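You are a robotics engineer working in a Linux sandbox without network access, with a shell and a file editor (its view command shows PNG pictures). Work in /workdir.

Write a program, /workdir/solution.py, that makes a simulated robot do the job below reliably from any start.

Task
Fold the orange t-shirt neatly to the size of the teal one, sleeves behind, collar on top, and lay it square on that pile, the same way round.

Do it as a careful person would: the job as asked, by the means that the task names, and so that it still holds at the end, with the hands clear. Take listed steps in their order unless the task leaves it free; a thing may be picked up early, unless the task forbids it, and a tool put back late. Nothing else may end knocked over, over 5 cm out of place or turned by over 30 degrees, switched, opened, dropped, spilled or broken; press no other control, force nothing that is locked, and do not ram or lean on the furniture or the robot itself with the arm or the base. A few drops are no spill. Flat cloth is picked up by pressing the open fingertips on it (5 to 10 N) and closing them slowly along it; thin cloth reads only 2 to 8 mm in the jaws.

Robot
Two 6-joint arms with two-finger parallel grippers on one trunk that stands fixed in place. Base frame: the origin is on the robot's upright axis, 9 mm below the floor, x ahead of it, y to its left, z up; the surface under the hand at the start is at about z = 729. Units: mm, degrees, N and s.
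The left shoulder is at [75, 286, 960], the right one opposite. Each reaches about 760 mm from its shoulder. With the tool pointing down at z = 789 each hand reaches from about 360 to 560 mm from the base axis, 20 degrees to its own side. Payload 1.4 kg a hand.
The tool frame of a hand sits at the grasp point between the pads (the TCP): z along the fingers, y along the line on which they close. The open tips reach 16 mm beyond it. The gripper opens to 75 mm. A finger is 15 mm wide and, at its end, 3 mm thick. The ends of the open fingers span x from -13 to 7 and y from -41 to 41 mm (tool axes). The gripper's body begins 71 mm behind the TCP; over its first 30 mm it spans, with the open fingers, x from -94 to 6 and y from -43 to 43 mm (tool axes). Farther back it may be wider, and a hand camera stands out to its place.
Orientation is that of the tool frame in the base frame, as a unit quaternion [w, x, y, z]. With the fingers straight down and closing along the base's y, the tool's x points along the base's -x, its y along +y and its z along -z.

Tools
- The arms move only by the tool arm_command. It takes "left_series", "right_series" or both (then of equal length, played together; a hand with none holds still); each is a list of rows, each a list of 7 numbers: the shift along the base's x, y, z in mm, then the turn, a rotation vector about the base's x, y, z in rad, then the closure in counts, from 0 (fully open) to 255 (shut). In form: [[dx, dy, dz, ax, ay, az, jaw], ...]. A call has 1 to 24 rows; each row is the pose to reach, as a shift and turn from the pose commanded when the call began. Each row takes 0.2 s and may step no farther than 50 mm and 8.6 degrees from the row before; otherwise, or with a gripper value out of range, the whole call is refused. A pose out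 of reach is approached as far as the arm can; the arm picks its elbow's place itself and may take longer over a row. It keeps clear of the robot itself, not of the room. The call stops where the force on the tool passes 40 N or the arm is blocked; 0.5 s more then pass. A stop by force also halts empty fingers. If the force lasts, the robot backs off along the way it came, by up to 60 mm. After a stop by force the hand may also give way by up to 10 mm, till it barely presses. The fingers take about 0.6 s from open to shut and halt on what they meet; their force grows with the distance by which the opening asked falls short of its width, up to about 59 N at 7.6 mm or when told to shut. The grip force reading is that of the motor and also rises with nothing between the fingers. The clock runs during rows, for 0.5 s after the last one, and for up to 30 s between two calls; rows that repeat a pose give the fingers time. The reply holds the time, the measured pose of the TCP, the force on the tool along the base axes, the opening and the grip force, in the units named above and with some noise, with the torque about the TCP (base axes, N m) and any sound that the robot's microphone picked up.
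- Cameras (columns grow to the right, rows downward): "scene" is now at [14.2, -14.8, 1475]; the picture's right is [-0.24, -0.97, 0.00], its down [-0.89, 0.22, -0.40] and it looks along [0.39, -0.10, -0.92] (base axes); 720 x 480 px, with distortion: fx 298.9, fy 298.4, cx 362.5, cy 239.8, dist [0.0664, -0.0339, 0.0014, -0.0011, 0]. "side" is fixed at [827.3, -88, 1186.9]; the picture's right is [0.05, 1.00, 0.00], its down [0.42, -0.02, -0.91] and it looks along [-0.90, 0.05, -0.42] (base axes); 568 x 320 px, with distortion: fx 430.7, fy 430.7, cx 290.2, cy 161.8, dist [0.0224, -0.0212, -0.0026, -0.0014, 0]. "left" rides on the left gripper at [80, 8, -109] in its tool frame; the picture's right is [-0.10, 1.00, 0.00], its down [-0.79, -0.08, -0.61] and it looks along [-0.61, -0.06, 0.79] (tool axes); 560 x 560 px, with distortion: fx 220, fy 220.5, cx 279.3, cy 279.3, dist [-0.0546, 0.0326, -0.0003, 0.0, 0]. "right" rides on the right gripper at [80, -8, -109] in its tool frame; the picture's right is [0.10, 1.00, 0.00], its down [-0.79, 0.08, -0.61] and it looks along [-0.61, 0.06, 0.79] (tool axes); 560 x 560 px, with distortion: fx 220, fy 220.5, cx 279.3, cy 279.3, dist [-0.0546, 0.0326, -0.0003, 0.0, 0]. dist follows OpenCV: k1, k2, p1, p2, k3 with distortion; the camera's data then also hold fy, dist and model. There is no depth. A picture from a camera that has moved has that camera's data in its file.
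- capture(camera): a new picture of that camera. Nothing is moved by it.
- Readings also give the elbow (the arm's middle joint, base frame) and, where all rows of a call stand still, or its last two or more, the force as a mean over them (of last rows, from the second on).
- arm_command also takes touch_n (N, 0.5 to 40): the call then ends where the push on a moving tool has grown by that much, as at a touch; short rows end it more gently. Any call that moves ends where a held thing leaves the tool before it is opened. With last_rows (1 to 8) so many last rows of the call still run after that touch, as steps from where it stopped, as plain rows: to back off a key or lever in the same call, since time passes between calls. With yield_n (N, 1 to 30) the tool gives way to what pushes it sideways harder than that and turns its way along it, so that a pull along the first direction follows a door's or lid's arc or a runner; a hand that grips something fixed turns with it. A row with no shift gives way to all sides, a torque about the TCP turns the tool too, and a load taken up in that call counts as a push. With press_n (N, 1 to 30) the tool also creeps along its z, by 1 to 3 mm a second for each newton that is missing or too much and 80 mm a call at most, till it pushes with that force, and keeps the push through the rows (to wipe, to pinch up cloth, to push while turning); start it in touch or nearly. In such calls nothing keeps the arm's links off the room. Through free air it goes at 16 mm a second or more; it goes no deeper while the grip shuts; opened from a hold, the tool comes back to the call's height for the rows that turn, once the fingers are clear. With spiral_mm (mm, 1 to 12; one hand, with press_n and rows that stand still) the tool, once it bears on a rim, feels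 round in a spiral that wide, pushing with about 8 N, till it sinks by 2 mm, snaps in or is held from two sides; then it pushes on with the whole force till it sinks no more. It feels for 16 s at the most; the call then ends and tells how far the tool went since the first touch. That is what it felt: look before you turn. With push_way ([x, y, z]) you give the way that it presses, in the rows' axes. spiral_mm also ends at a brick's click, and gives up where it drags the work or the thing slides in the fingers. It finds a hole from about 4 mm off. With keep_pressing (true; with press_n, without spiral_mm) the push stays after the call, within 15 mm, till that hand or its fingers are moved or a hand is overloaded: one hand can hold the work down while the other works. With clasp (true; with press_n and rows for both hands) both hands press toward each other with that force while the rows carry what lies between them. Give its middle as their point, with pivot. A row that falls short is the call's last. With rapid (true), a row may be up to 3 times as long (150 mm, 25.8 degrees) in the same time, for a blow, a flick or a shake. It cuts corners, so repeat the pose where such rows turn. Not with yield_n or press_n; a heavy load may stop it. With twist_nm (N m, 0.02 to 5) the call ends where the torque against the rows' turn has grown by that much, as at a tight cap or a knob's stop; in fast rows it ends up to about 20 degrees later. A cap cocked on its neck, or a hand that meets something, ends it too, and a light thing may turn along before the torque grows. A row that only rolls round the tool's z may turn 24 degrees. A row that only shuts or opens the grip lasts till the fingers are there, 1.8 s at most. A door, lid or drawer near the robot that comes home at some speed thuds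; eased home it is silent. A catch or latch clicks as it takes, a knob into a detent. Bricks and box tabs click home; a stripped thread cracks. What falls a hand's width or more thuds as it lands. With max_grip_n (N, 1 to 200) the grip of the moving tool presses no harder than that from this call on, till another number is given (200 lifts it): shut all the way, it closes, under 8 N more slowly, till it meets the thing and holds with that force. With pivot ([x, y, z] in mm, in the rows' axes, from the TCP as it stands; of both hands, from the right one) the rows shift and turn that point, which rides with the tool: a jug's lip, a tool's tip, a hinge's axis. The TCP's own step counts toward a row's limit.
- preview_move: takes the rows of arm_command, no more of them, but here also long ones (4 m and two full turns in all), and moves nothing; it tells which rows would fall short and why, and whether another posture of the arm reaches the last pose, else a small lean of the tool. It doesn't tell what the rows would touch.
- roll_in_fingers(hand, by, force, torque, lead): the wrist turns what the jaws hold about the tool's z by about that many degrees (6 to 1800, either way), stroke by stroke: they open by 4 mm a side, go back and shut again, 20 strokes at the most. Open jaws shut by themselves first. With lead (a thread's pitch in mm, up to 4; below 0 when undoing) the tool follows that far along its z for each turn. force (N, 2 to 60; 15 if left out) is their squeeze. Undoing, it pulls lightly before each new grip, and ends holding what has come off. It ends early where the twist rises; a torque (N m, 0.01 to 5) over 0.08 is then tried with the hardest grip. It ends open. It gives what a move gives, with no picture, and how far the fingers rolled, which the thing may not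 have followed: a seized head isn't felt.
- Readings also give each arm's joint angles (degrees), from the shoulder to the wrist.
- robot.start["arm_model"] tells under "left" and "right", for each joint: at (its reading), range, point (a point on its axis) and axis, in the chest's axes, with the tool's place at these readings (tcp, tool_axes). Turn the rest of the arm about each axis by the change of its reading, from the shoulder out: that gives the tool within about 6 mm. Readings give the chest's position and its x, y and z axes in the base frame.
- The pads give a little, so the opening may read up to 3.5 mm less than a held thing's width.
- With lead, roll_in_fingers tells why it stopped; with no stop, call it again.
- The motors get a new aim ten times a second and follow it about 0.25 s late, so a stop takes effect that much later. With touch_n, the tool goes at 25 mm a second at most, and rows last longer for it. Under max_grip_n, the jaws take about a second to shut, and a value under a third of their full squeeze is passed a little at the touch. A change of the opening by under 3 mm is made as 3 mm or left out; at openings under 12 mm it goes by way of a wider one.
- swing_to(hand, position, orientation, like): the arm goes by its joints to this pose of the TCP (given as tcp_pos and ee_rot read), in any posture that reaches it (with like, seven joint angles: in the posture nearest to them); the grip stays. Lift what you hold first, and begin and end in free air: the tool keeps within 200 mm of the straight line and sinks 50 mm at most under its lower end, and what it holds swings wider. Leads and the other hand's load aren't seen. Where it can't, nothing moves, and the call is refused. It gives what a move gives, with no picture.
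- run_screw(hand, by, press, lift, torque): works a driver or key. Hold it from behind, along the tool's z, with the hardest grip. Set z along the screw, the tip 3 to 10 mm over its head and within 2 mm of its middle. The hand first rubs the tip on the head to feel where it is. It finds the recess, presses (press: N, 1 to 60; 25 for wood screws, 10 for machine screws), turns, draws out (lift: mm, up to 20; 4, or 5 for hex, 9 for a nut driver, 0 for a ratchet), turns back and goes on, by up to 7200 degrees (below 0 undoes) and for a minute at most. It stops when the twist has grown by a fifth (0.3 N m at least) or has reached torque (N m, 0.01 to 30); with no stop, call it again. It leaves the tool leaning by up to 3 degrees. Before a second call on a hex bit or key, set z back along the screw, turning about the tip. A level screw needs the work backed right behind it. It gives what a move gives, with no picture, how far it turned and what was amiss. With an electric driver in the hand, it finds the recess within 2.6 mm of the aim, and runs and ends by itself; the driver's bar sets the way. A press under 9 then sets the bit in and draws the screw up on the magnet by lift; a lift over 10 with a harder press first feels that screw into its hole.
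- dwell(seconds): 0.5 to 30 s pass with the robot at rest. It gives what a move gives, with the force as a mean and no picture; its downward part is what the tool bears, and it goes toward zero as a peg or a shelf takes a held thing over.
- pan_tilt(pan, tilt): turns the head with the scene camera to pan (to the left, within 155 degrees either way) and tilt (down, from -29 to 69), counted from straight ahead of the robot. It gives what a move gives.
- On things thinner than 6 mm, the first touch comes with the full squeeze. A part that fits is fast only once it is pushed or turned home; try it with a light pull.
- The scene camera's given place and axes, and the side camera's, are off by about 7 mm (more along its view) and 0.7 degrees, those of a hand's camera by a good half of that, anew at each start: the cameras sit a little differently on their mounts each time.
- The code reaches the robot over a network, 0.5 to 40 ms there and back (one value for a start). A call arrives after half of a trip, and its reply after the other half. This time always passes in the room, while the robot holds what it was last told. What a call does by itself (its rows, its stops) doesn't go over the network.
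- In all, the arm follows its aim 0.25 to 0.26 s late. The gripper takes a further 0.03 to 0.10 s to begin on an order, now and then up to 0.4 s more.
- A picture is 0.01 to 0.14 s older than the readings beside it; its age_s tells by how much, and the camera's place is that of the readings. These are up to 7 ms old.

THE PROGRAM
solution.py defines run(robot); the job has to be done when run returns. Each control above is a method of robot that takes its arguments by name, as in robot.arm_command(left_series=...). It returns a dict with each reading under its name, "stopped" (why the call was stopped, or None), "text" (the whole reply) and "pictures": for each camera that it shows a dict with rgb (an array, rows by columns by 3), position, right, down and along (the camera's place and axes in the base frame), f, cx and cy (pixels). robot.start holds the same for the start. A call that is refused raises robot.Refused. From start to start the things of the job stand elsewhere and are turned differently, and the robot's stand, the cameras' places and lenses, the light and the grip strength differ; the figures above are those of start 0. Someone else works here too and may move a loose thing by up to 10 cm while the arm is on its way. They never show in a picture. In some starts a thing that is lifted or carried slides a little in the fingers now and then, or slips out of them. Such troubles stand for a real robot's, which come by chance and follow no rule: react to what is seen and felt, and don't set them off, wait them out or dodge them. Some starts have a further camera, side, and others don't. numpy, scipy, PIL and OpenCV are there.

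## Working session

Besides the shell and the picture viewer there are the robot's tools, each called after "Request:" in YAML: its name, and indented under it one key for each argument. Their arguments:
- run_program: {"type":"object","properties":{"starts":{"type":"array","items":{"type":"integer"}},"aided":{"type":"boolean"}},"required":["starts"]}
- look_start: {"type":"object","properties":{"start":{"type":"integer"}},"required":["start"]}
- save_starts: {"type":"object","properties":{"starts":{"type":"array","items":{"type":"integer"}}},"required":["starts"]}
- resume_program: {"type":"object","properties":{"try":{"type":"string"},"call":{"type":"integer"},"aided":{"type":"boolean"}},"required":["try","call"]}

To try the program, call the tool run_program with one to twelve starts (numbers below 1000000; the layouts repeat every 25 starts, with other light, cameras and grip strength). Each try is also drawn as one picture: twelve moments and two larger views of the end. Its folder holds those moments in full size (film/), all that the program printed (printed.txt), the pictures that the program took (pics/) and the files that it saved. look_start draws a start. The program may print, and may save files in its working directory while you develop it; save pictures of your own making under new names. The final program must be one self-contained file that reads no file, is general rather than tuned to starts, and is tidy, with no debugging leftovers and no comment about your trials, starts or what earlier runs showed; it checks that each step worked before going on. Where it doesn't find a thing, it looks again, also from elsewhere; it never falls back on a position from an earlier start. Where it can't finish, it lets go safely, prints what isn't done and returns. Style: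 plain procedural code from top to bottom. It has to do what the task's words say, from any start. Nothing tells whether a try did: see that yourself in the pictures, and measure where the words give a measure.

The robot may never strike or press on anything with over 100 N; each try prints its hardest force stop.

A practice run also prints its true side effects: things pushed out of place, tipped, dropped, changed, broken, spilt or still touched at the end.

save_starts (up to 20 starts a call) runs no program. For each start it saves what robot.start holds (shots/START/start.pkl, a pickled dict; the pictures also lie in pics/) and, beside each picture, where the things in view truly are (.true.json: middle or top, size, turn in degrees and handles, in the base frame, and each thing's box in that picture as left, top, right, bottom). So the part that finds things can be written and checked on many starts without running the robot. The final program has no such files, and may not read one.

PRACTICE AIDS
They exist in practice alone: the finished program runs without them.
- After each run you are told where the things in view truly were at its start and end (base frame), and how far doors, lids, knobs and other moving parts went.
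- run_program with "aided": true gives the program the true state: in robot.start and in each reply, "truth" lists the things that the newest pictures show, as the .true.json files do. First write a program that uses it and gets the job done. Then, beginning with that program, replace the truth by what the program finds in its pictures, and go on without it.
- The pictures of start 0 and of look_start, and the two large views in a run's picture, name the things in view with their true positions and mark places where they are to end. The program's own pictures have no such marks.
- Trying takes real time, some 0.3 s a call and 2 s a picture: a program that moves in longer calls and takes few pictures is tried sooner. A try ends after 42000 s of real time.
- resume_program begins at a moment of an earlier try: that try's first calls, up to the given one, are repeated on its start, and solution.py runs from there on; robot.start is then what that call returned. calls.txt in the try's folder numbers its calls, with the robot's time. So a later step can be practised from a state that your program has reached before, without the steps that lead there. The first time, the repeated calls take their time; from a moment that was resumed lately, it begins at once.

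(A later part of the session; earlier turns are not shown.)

View /workdir/tmp/m.png

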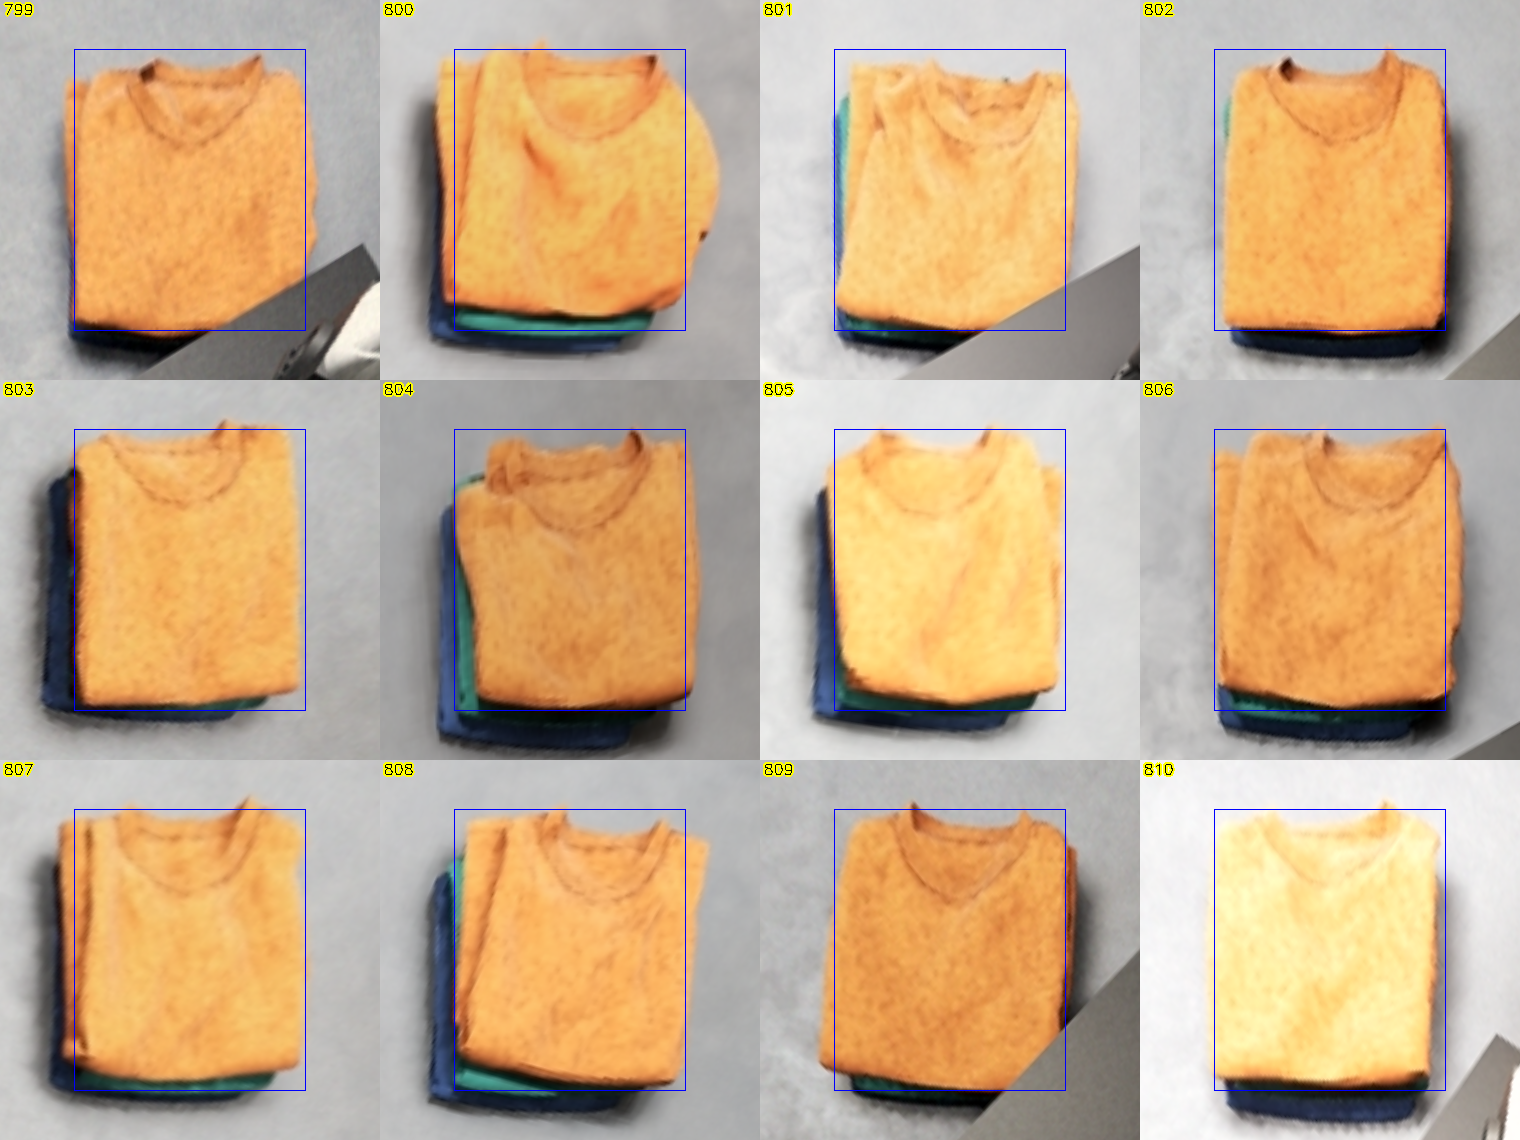

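```bash
cd /workdir/runs/084_start807; cat printed.txt; grep -n -i "stop\|force\|block\|thud" calls.txt | cut -c1-260 | head -20; head -5 calls.txt | cut -c1-200; cd /workdir/dev; cat story.py; python3 story.py 084 807 713
```

```text
The t-shirt lies folded on the pile.
1 2.4 s arm_command
2 3.6 s pan_tilt
3 3.6 s capture
4 4.6 s capture
5 7.0 s arm_command
"""story.py RUN START z [first last step]: plan views of an unaided run's scene pictures"""
exec(open('S.py').read())
fs=sorted(glob.glob(f'/workdir/runs/{sys.argv[1]}_start{sys.argv[2]}/pics/*scene.png'),key=lambda f:int(os.path.basename(f).split('_')[0]))
a=[int(x) for x in sys.argv[4:]] or [12,999,1]; ims=[]
for f in fs[slice(*a)]:
    ims.append(label(plan(loadpic(f),[500,-90,0],(480,330),7,float(sys.argv[3])).copy(),os.path.basename(f).split('_')[0]))
print(len(fs)); save('m.png',montage(ims,11))
164
```

View /workdir/tmp/m.png

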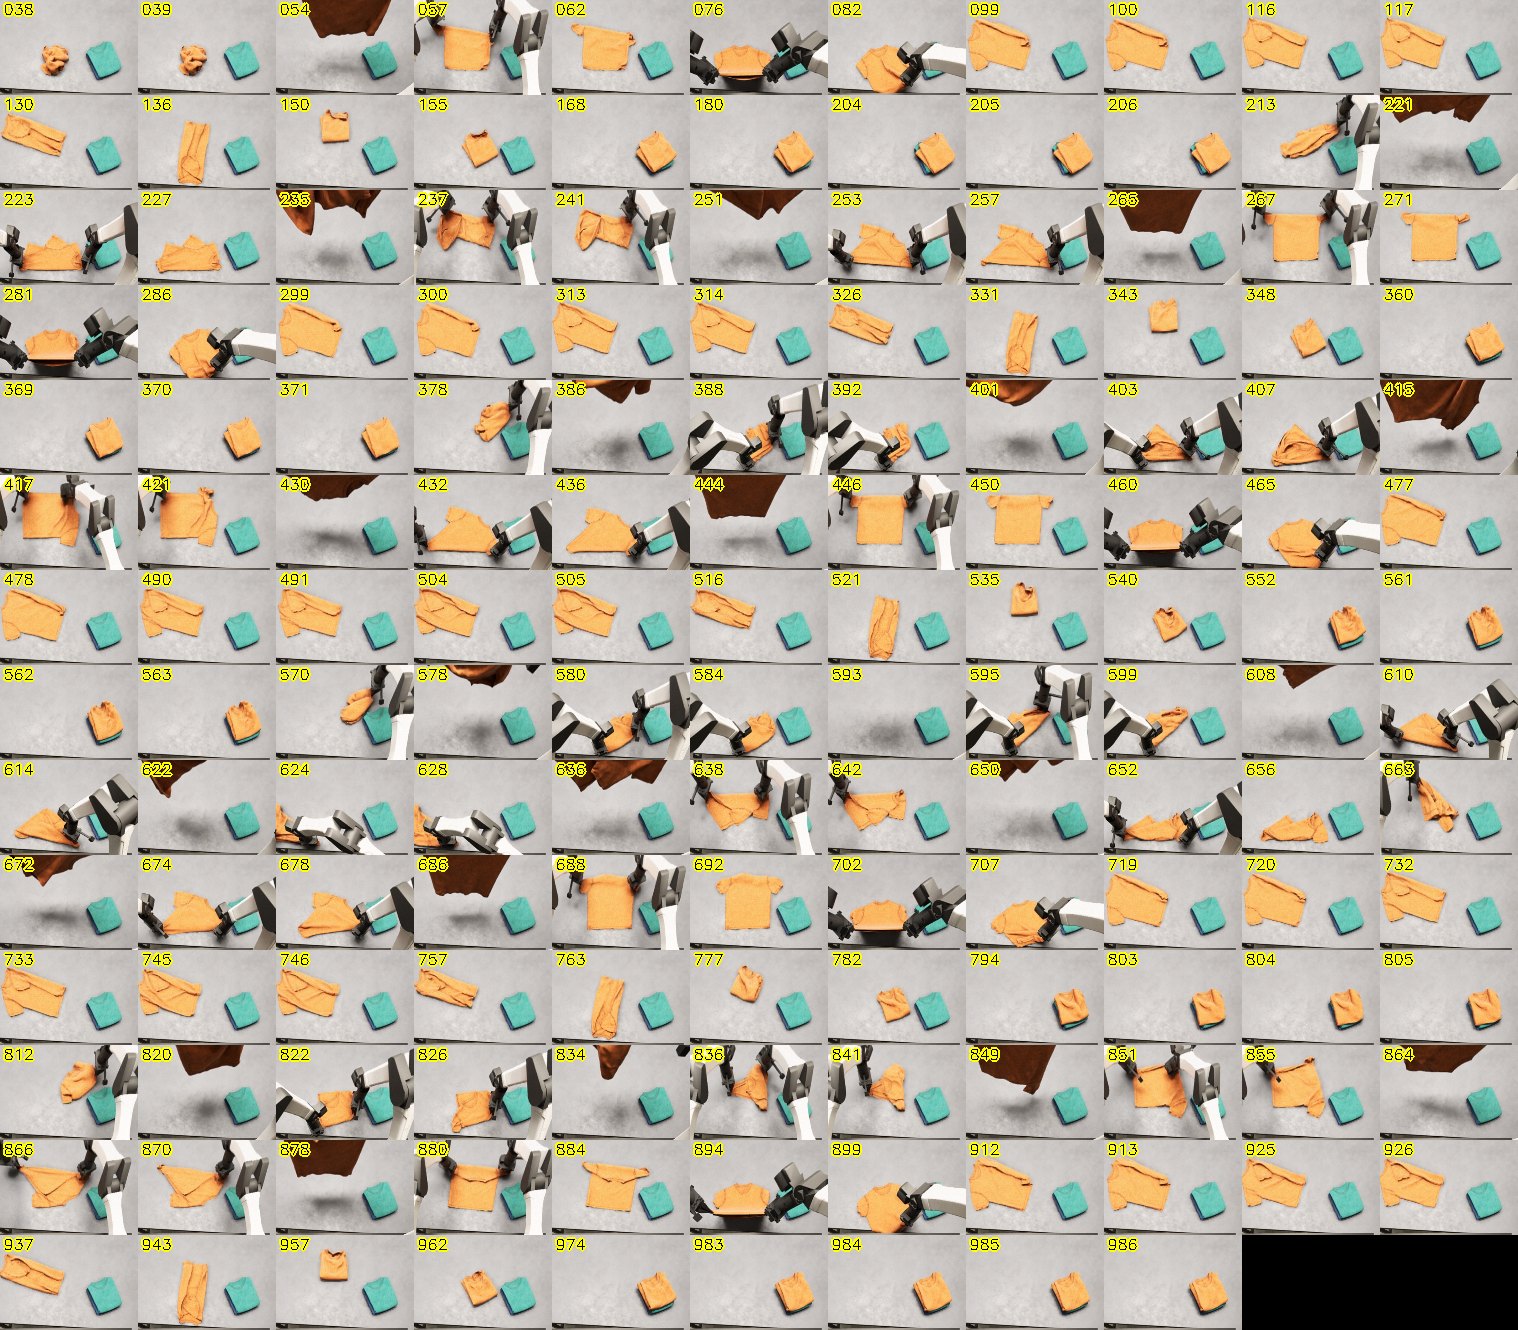

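```bash
cd /workdir/runs/084_start807; ls film; awk '{print $4, $5, $6, $7, $8}' calls.txt | sort | uniq -c | sort -rn | head; grep -n -v -E "arm_command$|capture$|pan_tilt$" calls.txt | head -20; cat pics/624_scene.json | head -c 900
```

```text
00_0s.png
01_872s.png
02_1273s.png
03_1411s.png
04_1547s.png
05_1647s.png
06_1721s.png
07_1752s.png
08_1817s.png
09_1881s.png
10_1998s.png
11_1998s.png
    775 arm_command    
    170 capture    
     11 swing_to    
      1 pan_tilt    
83:83 136.9 s swing_to
97:97 168.5 s swing_to
474:474 976.7 s swing_to
504:504 1049.8 s swing_to
505:505 1050.6 s swing_to
746:746 1545.2 s swing_to
747:747 1545.9 s swing_to
811:811 1678.8 s swing_to
882:882 1817.3 s swing_to
926:926 1931.5 s swing_to
927:927 1932.2 s swing_to
{"position": [24.6, -0.1, 1482.5], "right": [-0.0007, -1.0, -0.0001], "down": [-0.8662, 0.0007, -0.4996], "along": [0.4996, -0.0003, -0.8662], "f": 313.3, "cx": 362.5, "cy": 239.8, "fy": 312.8, "dist": [0.0664, -0.0339, 0.0014, -0.0011, 0], "model": "radial", "age_s": 0.038}
```

View /workdir/runs/084_start807/film.png

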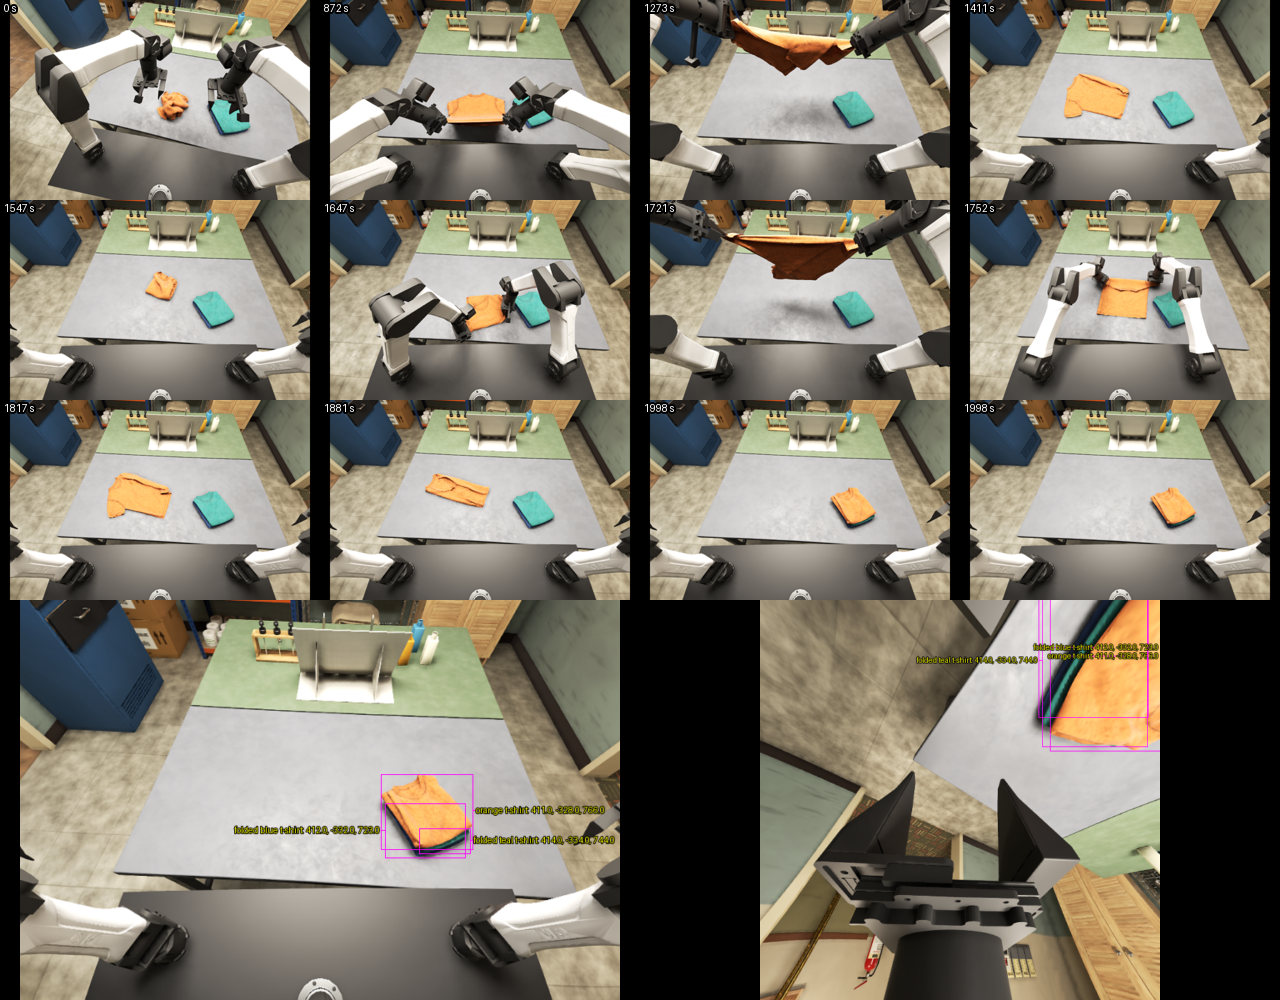

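```bash
cd /workdir/dev; python3 story.py 084 805 728; cp ../tmp/m.png ../tmp/s805.png; python3 story.py 084 803 728; cp ../tmp/m.png ../tmp/s803.png; python3 story.py 084 804 713; cp ../tmp/m.png ../tmp/s804.png; python3 -c "
import cv2,numpy as np
a=cv2.imread('/workdir/tmp/s803.png');b=cv2.imread('/workdir/tmp/s804.png')
cv2.imwrite('/workdir/tmp/s8034.png',np.vstack([a,b]))"
```

```text
142
59
82
```

View /workdir/tmp/s805.png

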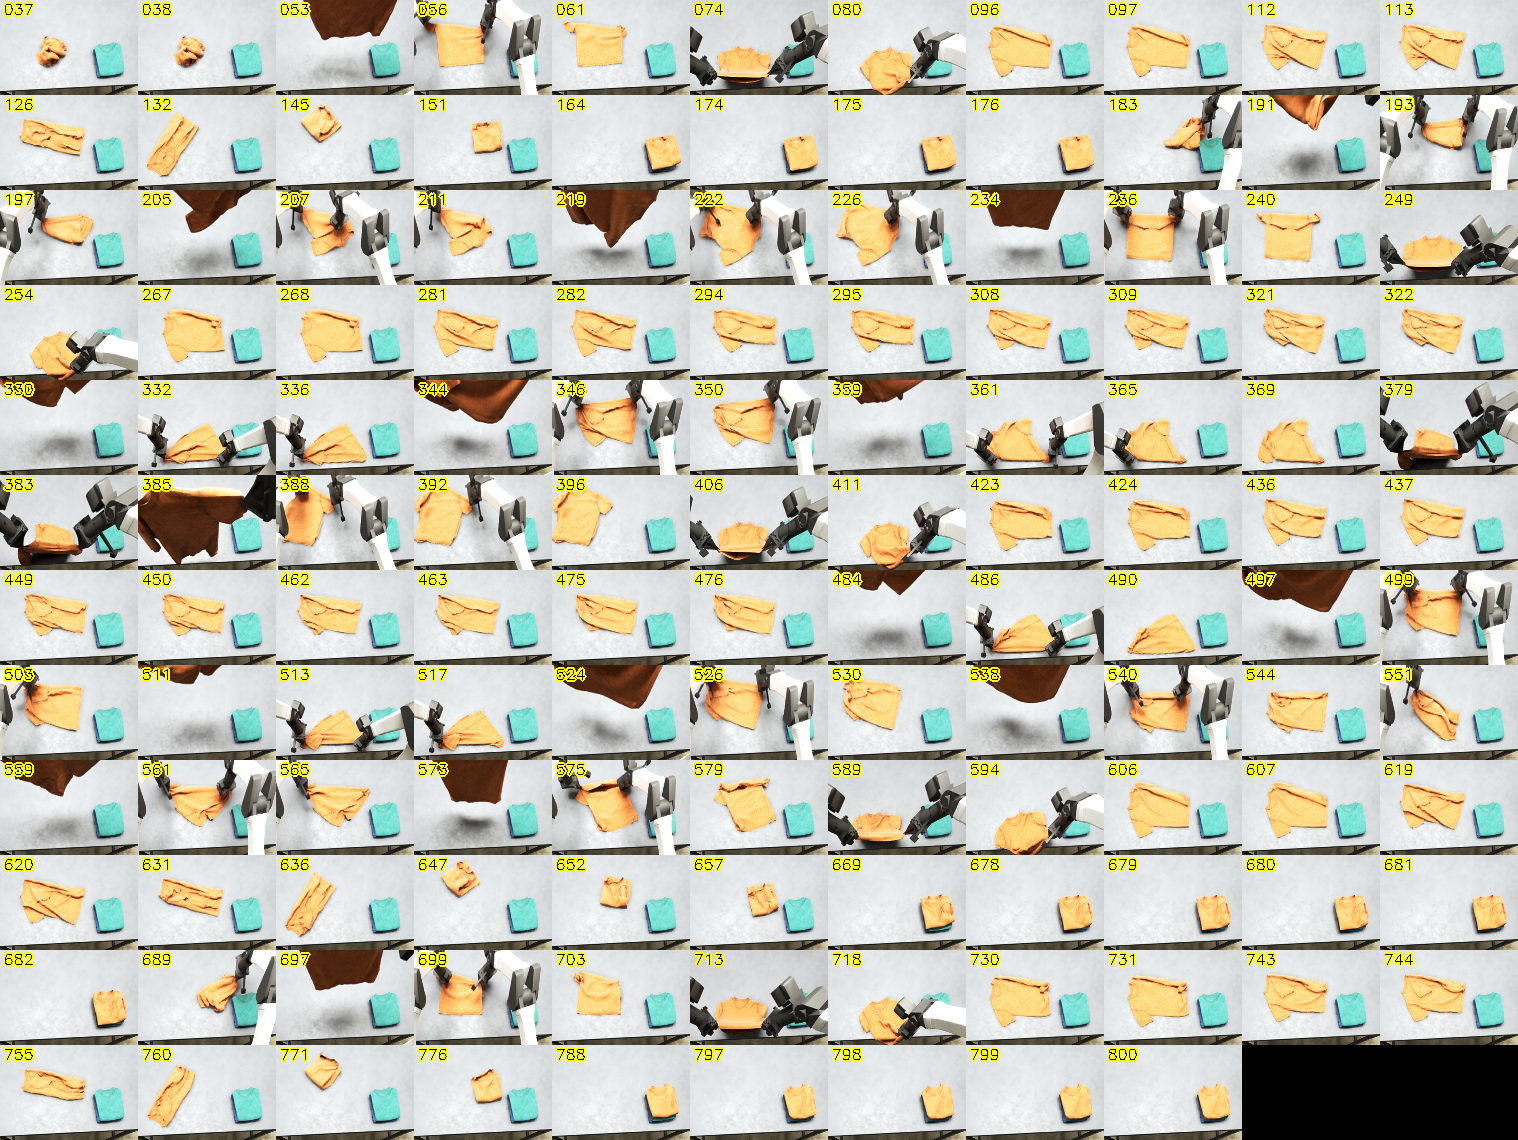

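View /workdir/tmp/s8034.png

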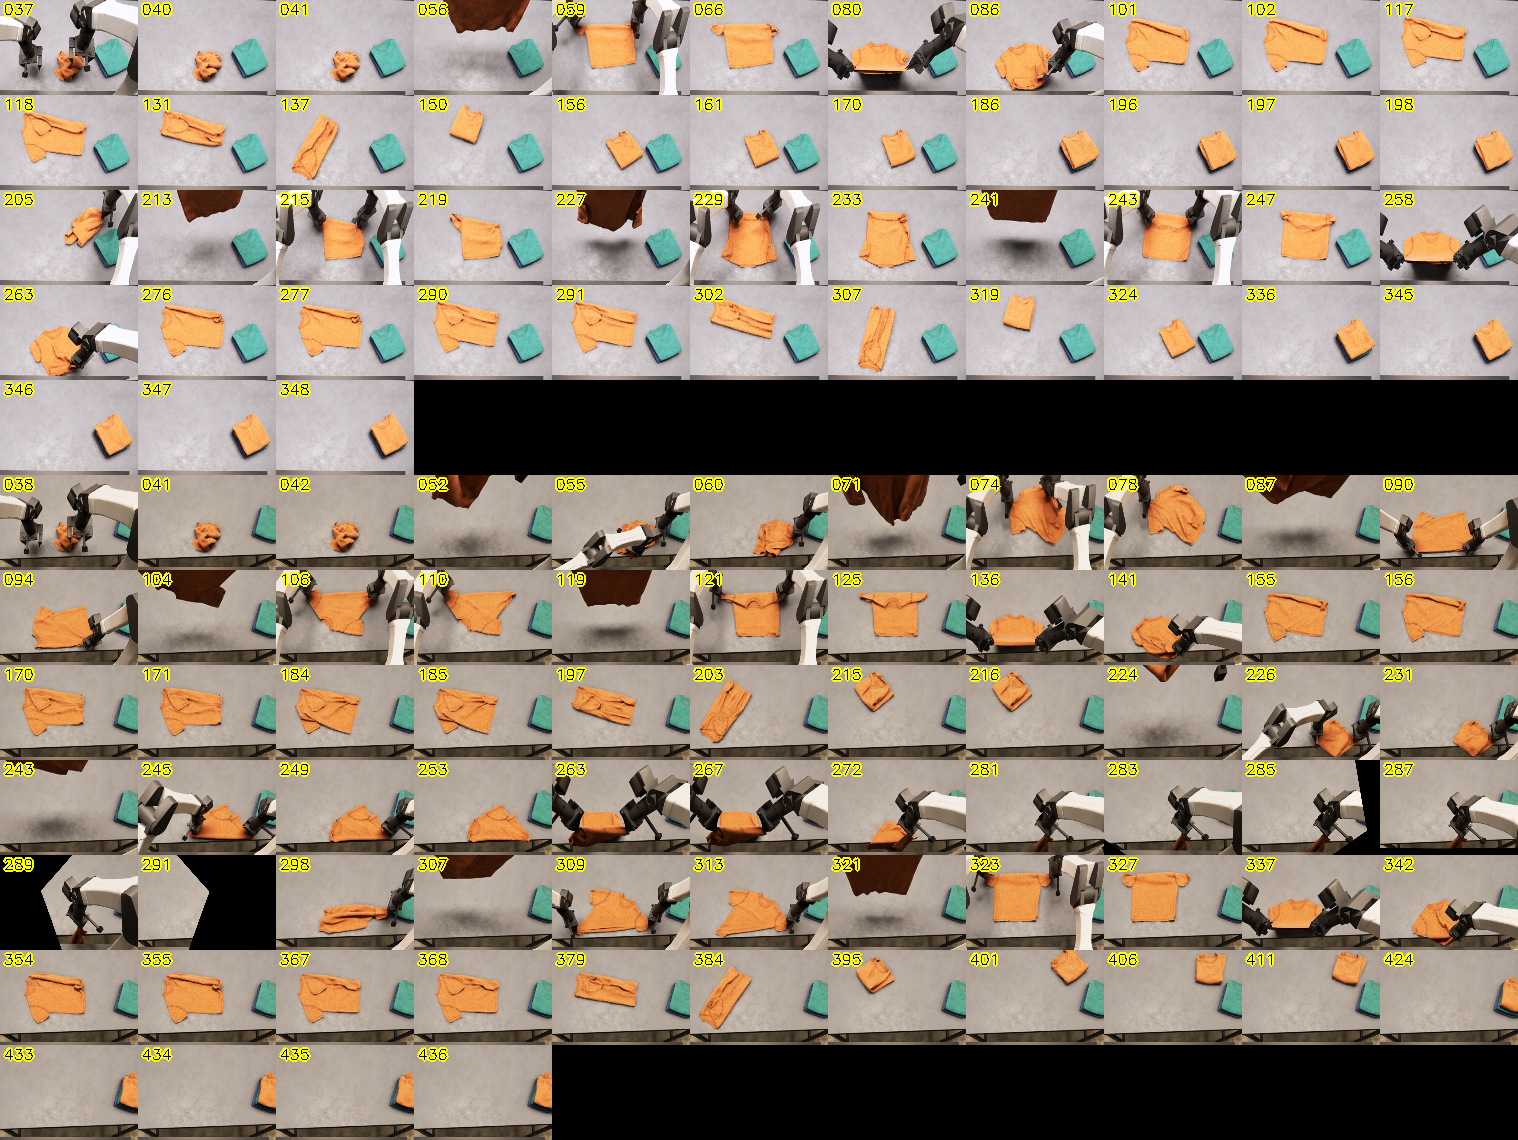

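```bash
cd /workdir; cmp solution.py runs/084_start810/solution.py && echo "same as the file that ran"; grep -n -E "^import|^from" solution.py; echo ---; grep -n -i -E "open\(|pickle|imread|imwrite|np\.load|np\.save|truth|json|debug|todo|trial|\bstart [0-9]|earlier run|PLAN\b" solution.py | head -20; echo ---; grep -n "print(" solution.py; echo ---; sed -n 1,40p solution.py; echo ---; grep -n "#" solution.py | cut -c1-150
```

```text
same as the file that ran
5:import itertools
6:import re
8:import cv2
9:import numpy as np
10:from scipy import ndimage
11:from scipy.optimize import least_squares
12:from scipy.spatial.transform import Rotation
---
243:# Pictures are redrawn as plan views: GRID holds the place on the table of each of their cells.
325:    """The outline of the largest patch in a plan view, or None if that is too small."""
1032:def lay_open(job, grips, span):
1084:            lay_open(job, grips, span)
1187:    lay_open(job, grips, span)
---
1830:            print("Not done: the pile is not back in its place.")
1836:    print(f"Not done: {undone}." if undone else "The t-shirt lies folded on the pile.")
---
"""Folds the orange t-shirt and lays it on the pile of folded shirts.

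Lengths are in mm, angles in degrees, places in the robot's base frame.
"""
import itertools
import re

import cv2
import numpy as np
from scipy import ndimage
from scipy.optimize import least_squares
from scipy.spatial.transform import Rotation

# ---------------------------------------------------------------- the robot

HANDS = ("left", "right")
SIDE = {"left": 1.0, "right": -1.0}
OTHER = {"left": "right", "right": "left"}
UP = np.array([0.0, 0.0, 1.0])
BASE = {"left": np.array([60.0, 300.0, 960.0]), "right": np.array([60.0, -300.0, 960.0])}
SHOULDER_OUT, UPPER_ARM, FOREARM, FOREARM_BEND = 20.0, 264.0, 252.3, 13.76
WRIST, TOOL, TOOL_OFFSET = 74.0, 166.3, 44.0
JOINT_LOW = np.array([-140.0, -85.0, 28.0, -86.0, -84.0, -115.0])
JOINT_HIGH = np.array([140.0, 115.0, 165.0, 86.0, 84.0, 115.0])
TIP = np.array([-3.0, 0.0, 13.0])  # middle of the fingertips, in tool axes
# The hand's bulk as balls (x, y, z in tool axes, radius): fingers, body, wrist, camera.
HAND_BALLS = np.array([[0, 0, -10, 14], [-15, 0, -45, 30], [-44, 0, -85, 52], [-44, 0, -125, 36],
                       [-44, 0, -170, 48], [80, 0, -109, 24], [30, 0, -100, 12]], float)
ARM_BALLS = np.array([[-140], [-70], [0], [70], [130], [190], [252]], float)  # their distances from the elbow
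# Round each ball of hand and arm, the room that the other arm's balls must keep out of.
GUARD_RADII = np.array([28, 44, 62, 52, 84, 24, 12, 62, 80, 76, 72, 64, 58, 64], float)
SHELF_MIDDLE = np.array([0.0, 0.0, 828.0])  # the shelf that carries the arms
SHELF_HALF = np.array([161.0, 431.0, 32.0])
SHELF_GUARD = np.array([40, 54, 76, 62, 76, 48, 30], float)  # how far each ball of the hand must stay from it


# ---------------------------------------------------------------- geometry

def unit(v):
    return v / (np.linalg.norm(v, axis=-1, keepdims=True) + 1e-12)
---
14:# ---------------------------------------------------------------- the robot
25:TIP = np.array([-3.0, 0.0, 13.0])  # middle of the fingertips, in tool axes
26:# The hand's bulk as balls (x, y, z in tool axes, radius): fingers, body, wrist, camera.
29:ARM_BALLS = np.array([[-140], [-70], [0], [70], [130], [190], [252]], float)  # their distances from the elbow
30:# Round each ball of hand and arm, the room that the other arm's balls must keep out of.
32:SHELF_MIDDLE = np.array([0.0, 0.0, 828.0])  # the shelf that carries the arms
34:SHELF_GUARD = np.array([40, 54, 76, 62, 76, 48, 30], float)  # how far each ball of the hand must stay from it
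37:# ---------------------------------------------------------------- geometry
151:# ---------------------------------------------------------------- moving the arms
152:# A stance is (place of the TCP, orientation, opening). job["aim"] holds each hand's commanded one.
192:    # A call ends at a row that falls short. If that is by little, the path goes on from there.
218:    # An arm may swing round, and roll its wrist, early or late on the way.
242:# ---------------------------------------------------------------- seeing
243:# Pictures are redrawn as plan views: GRID holds the place on the table of each of their cells.
425:# The flat shirt: u to the left of its middle line, v up from the hem.
533:# ---------------------------------------------------------------- handling cloth
534:# A route is a list of points (u, v, height over the table) for a fingertip, in the frame of a pose.
545:CLEARANCE = 22.0  # between the arms
546:OUT_OF_REACH = 260.0  # grips that cost more are not tried
811:# ---------------------------------------------------------------- getting to know the place
907:# ---------------------------------------------------------------- spreading the shirt out
1088:# ---------------------------------------------------------------- folding the sides
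1089:# The shirt hangs by the corners of its hem and its top is laid down. One hand, the keeper, holds on to its corner;
1090:# the other takes the shoulder on that side. Laid face down by these two, that side falls over the back.
1091:# A lay with the hands in the same order as before turns the shirt over; so it is laid until that brings the back up.
1092:# In both lays the first of the hands is on the pose's left; side is 1 if that one is the keeper, else -1.
1096:SIDE_SPAN = 372.0  # from the hem's corner to the grip on the shoulder
1097:SHOULDER_GRIP = 95.0  # from the middle line
1099:FRONT, UNCLEAR, BACK = 1, 0, -1  # which face of the shirt is up
1255:    if outside_box(placed(rest, pose), job["table"], TABLE_SIZE) > 90:  # a dropped corner would swing off the table
1303:# ---------------------------------------------------------------- folding in half
1306:HALF_LINE = -234.0  # the grips on the shoulders are mirrored in this line
1307:HALF_FOLD = [(0.04, 52), (0.16, 112), (0.34, 147), (0.56, 140), (0.79, 91), (0.95, 43), (1, 30)]  # share, height
1308:DRAW_SHEAR = 4.0  # by which the upper half later slips sideways, when the shirt is drawn onto the pile
1309:STRIP_MARKS = [(0, -85), (0, -335)]  # where the strip is pressed to slide it
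1402:# ---------------------------------------------------------------- moving the pile
1403:# Where it is in the way or hard to get at, the pile is slid aside for a while. job["home"] is where it belongs.
1405:SLIDE_LAG, TURN_LAG = 10.0, 5.0  # by which a thing that is slid trails the hand's command
1406:PILE_MARKS = every([-40, -20, 0, 20, 40], [-65, -45, -25, 0, 30, 50, 70])  # where the pile may be pressed to slide it
1538:# ---------------------------------------------------------------- stacking
1539:# The folded shirt keeps its shape when it is drawn by one side, near the fold, along the line from its middle.
1542:BESIDE_PILE = np.array([224.0, 156.0])  # where it starts, on the pile's left (side 1) or, mirrored, on its right
1545:              (1, 66)]  # share of the way, height
1546:STRETCH = np.array([14.0, 7.0])  # how far the cloth spreads out beyond the pinch once it is let go
1549:FOLDED_MARK = (0, -25)  # where the folded shirt is pressed to slide it
1567:    if best[3] > best[4] and abs(best[2] - collar) > 22:  # it has turned the other way, and this is a quarter turn off
1759:# ---------------------------------------------------------------- the job
1761:LAST_RETRY = 2000.0  # seconds after which the shirt is no longer taken off the pile to be folded anew
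1762:PATIENCE = 2800.0  # seconds after which no new attempt is begun
1803:            if shut_hands(job):  # it may hang from a hand, out of sight beside the table
```

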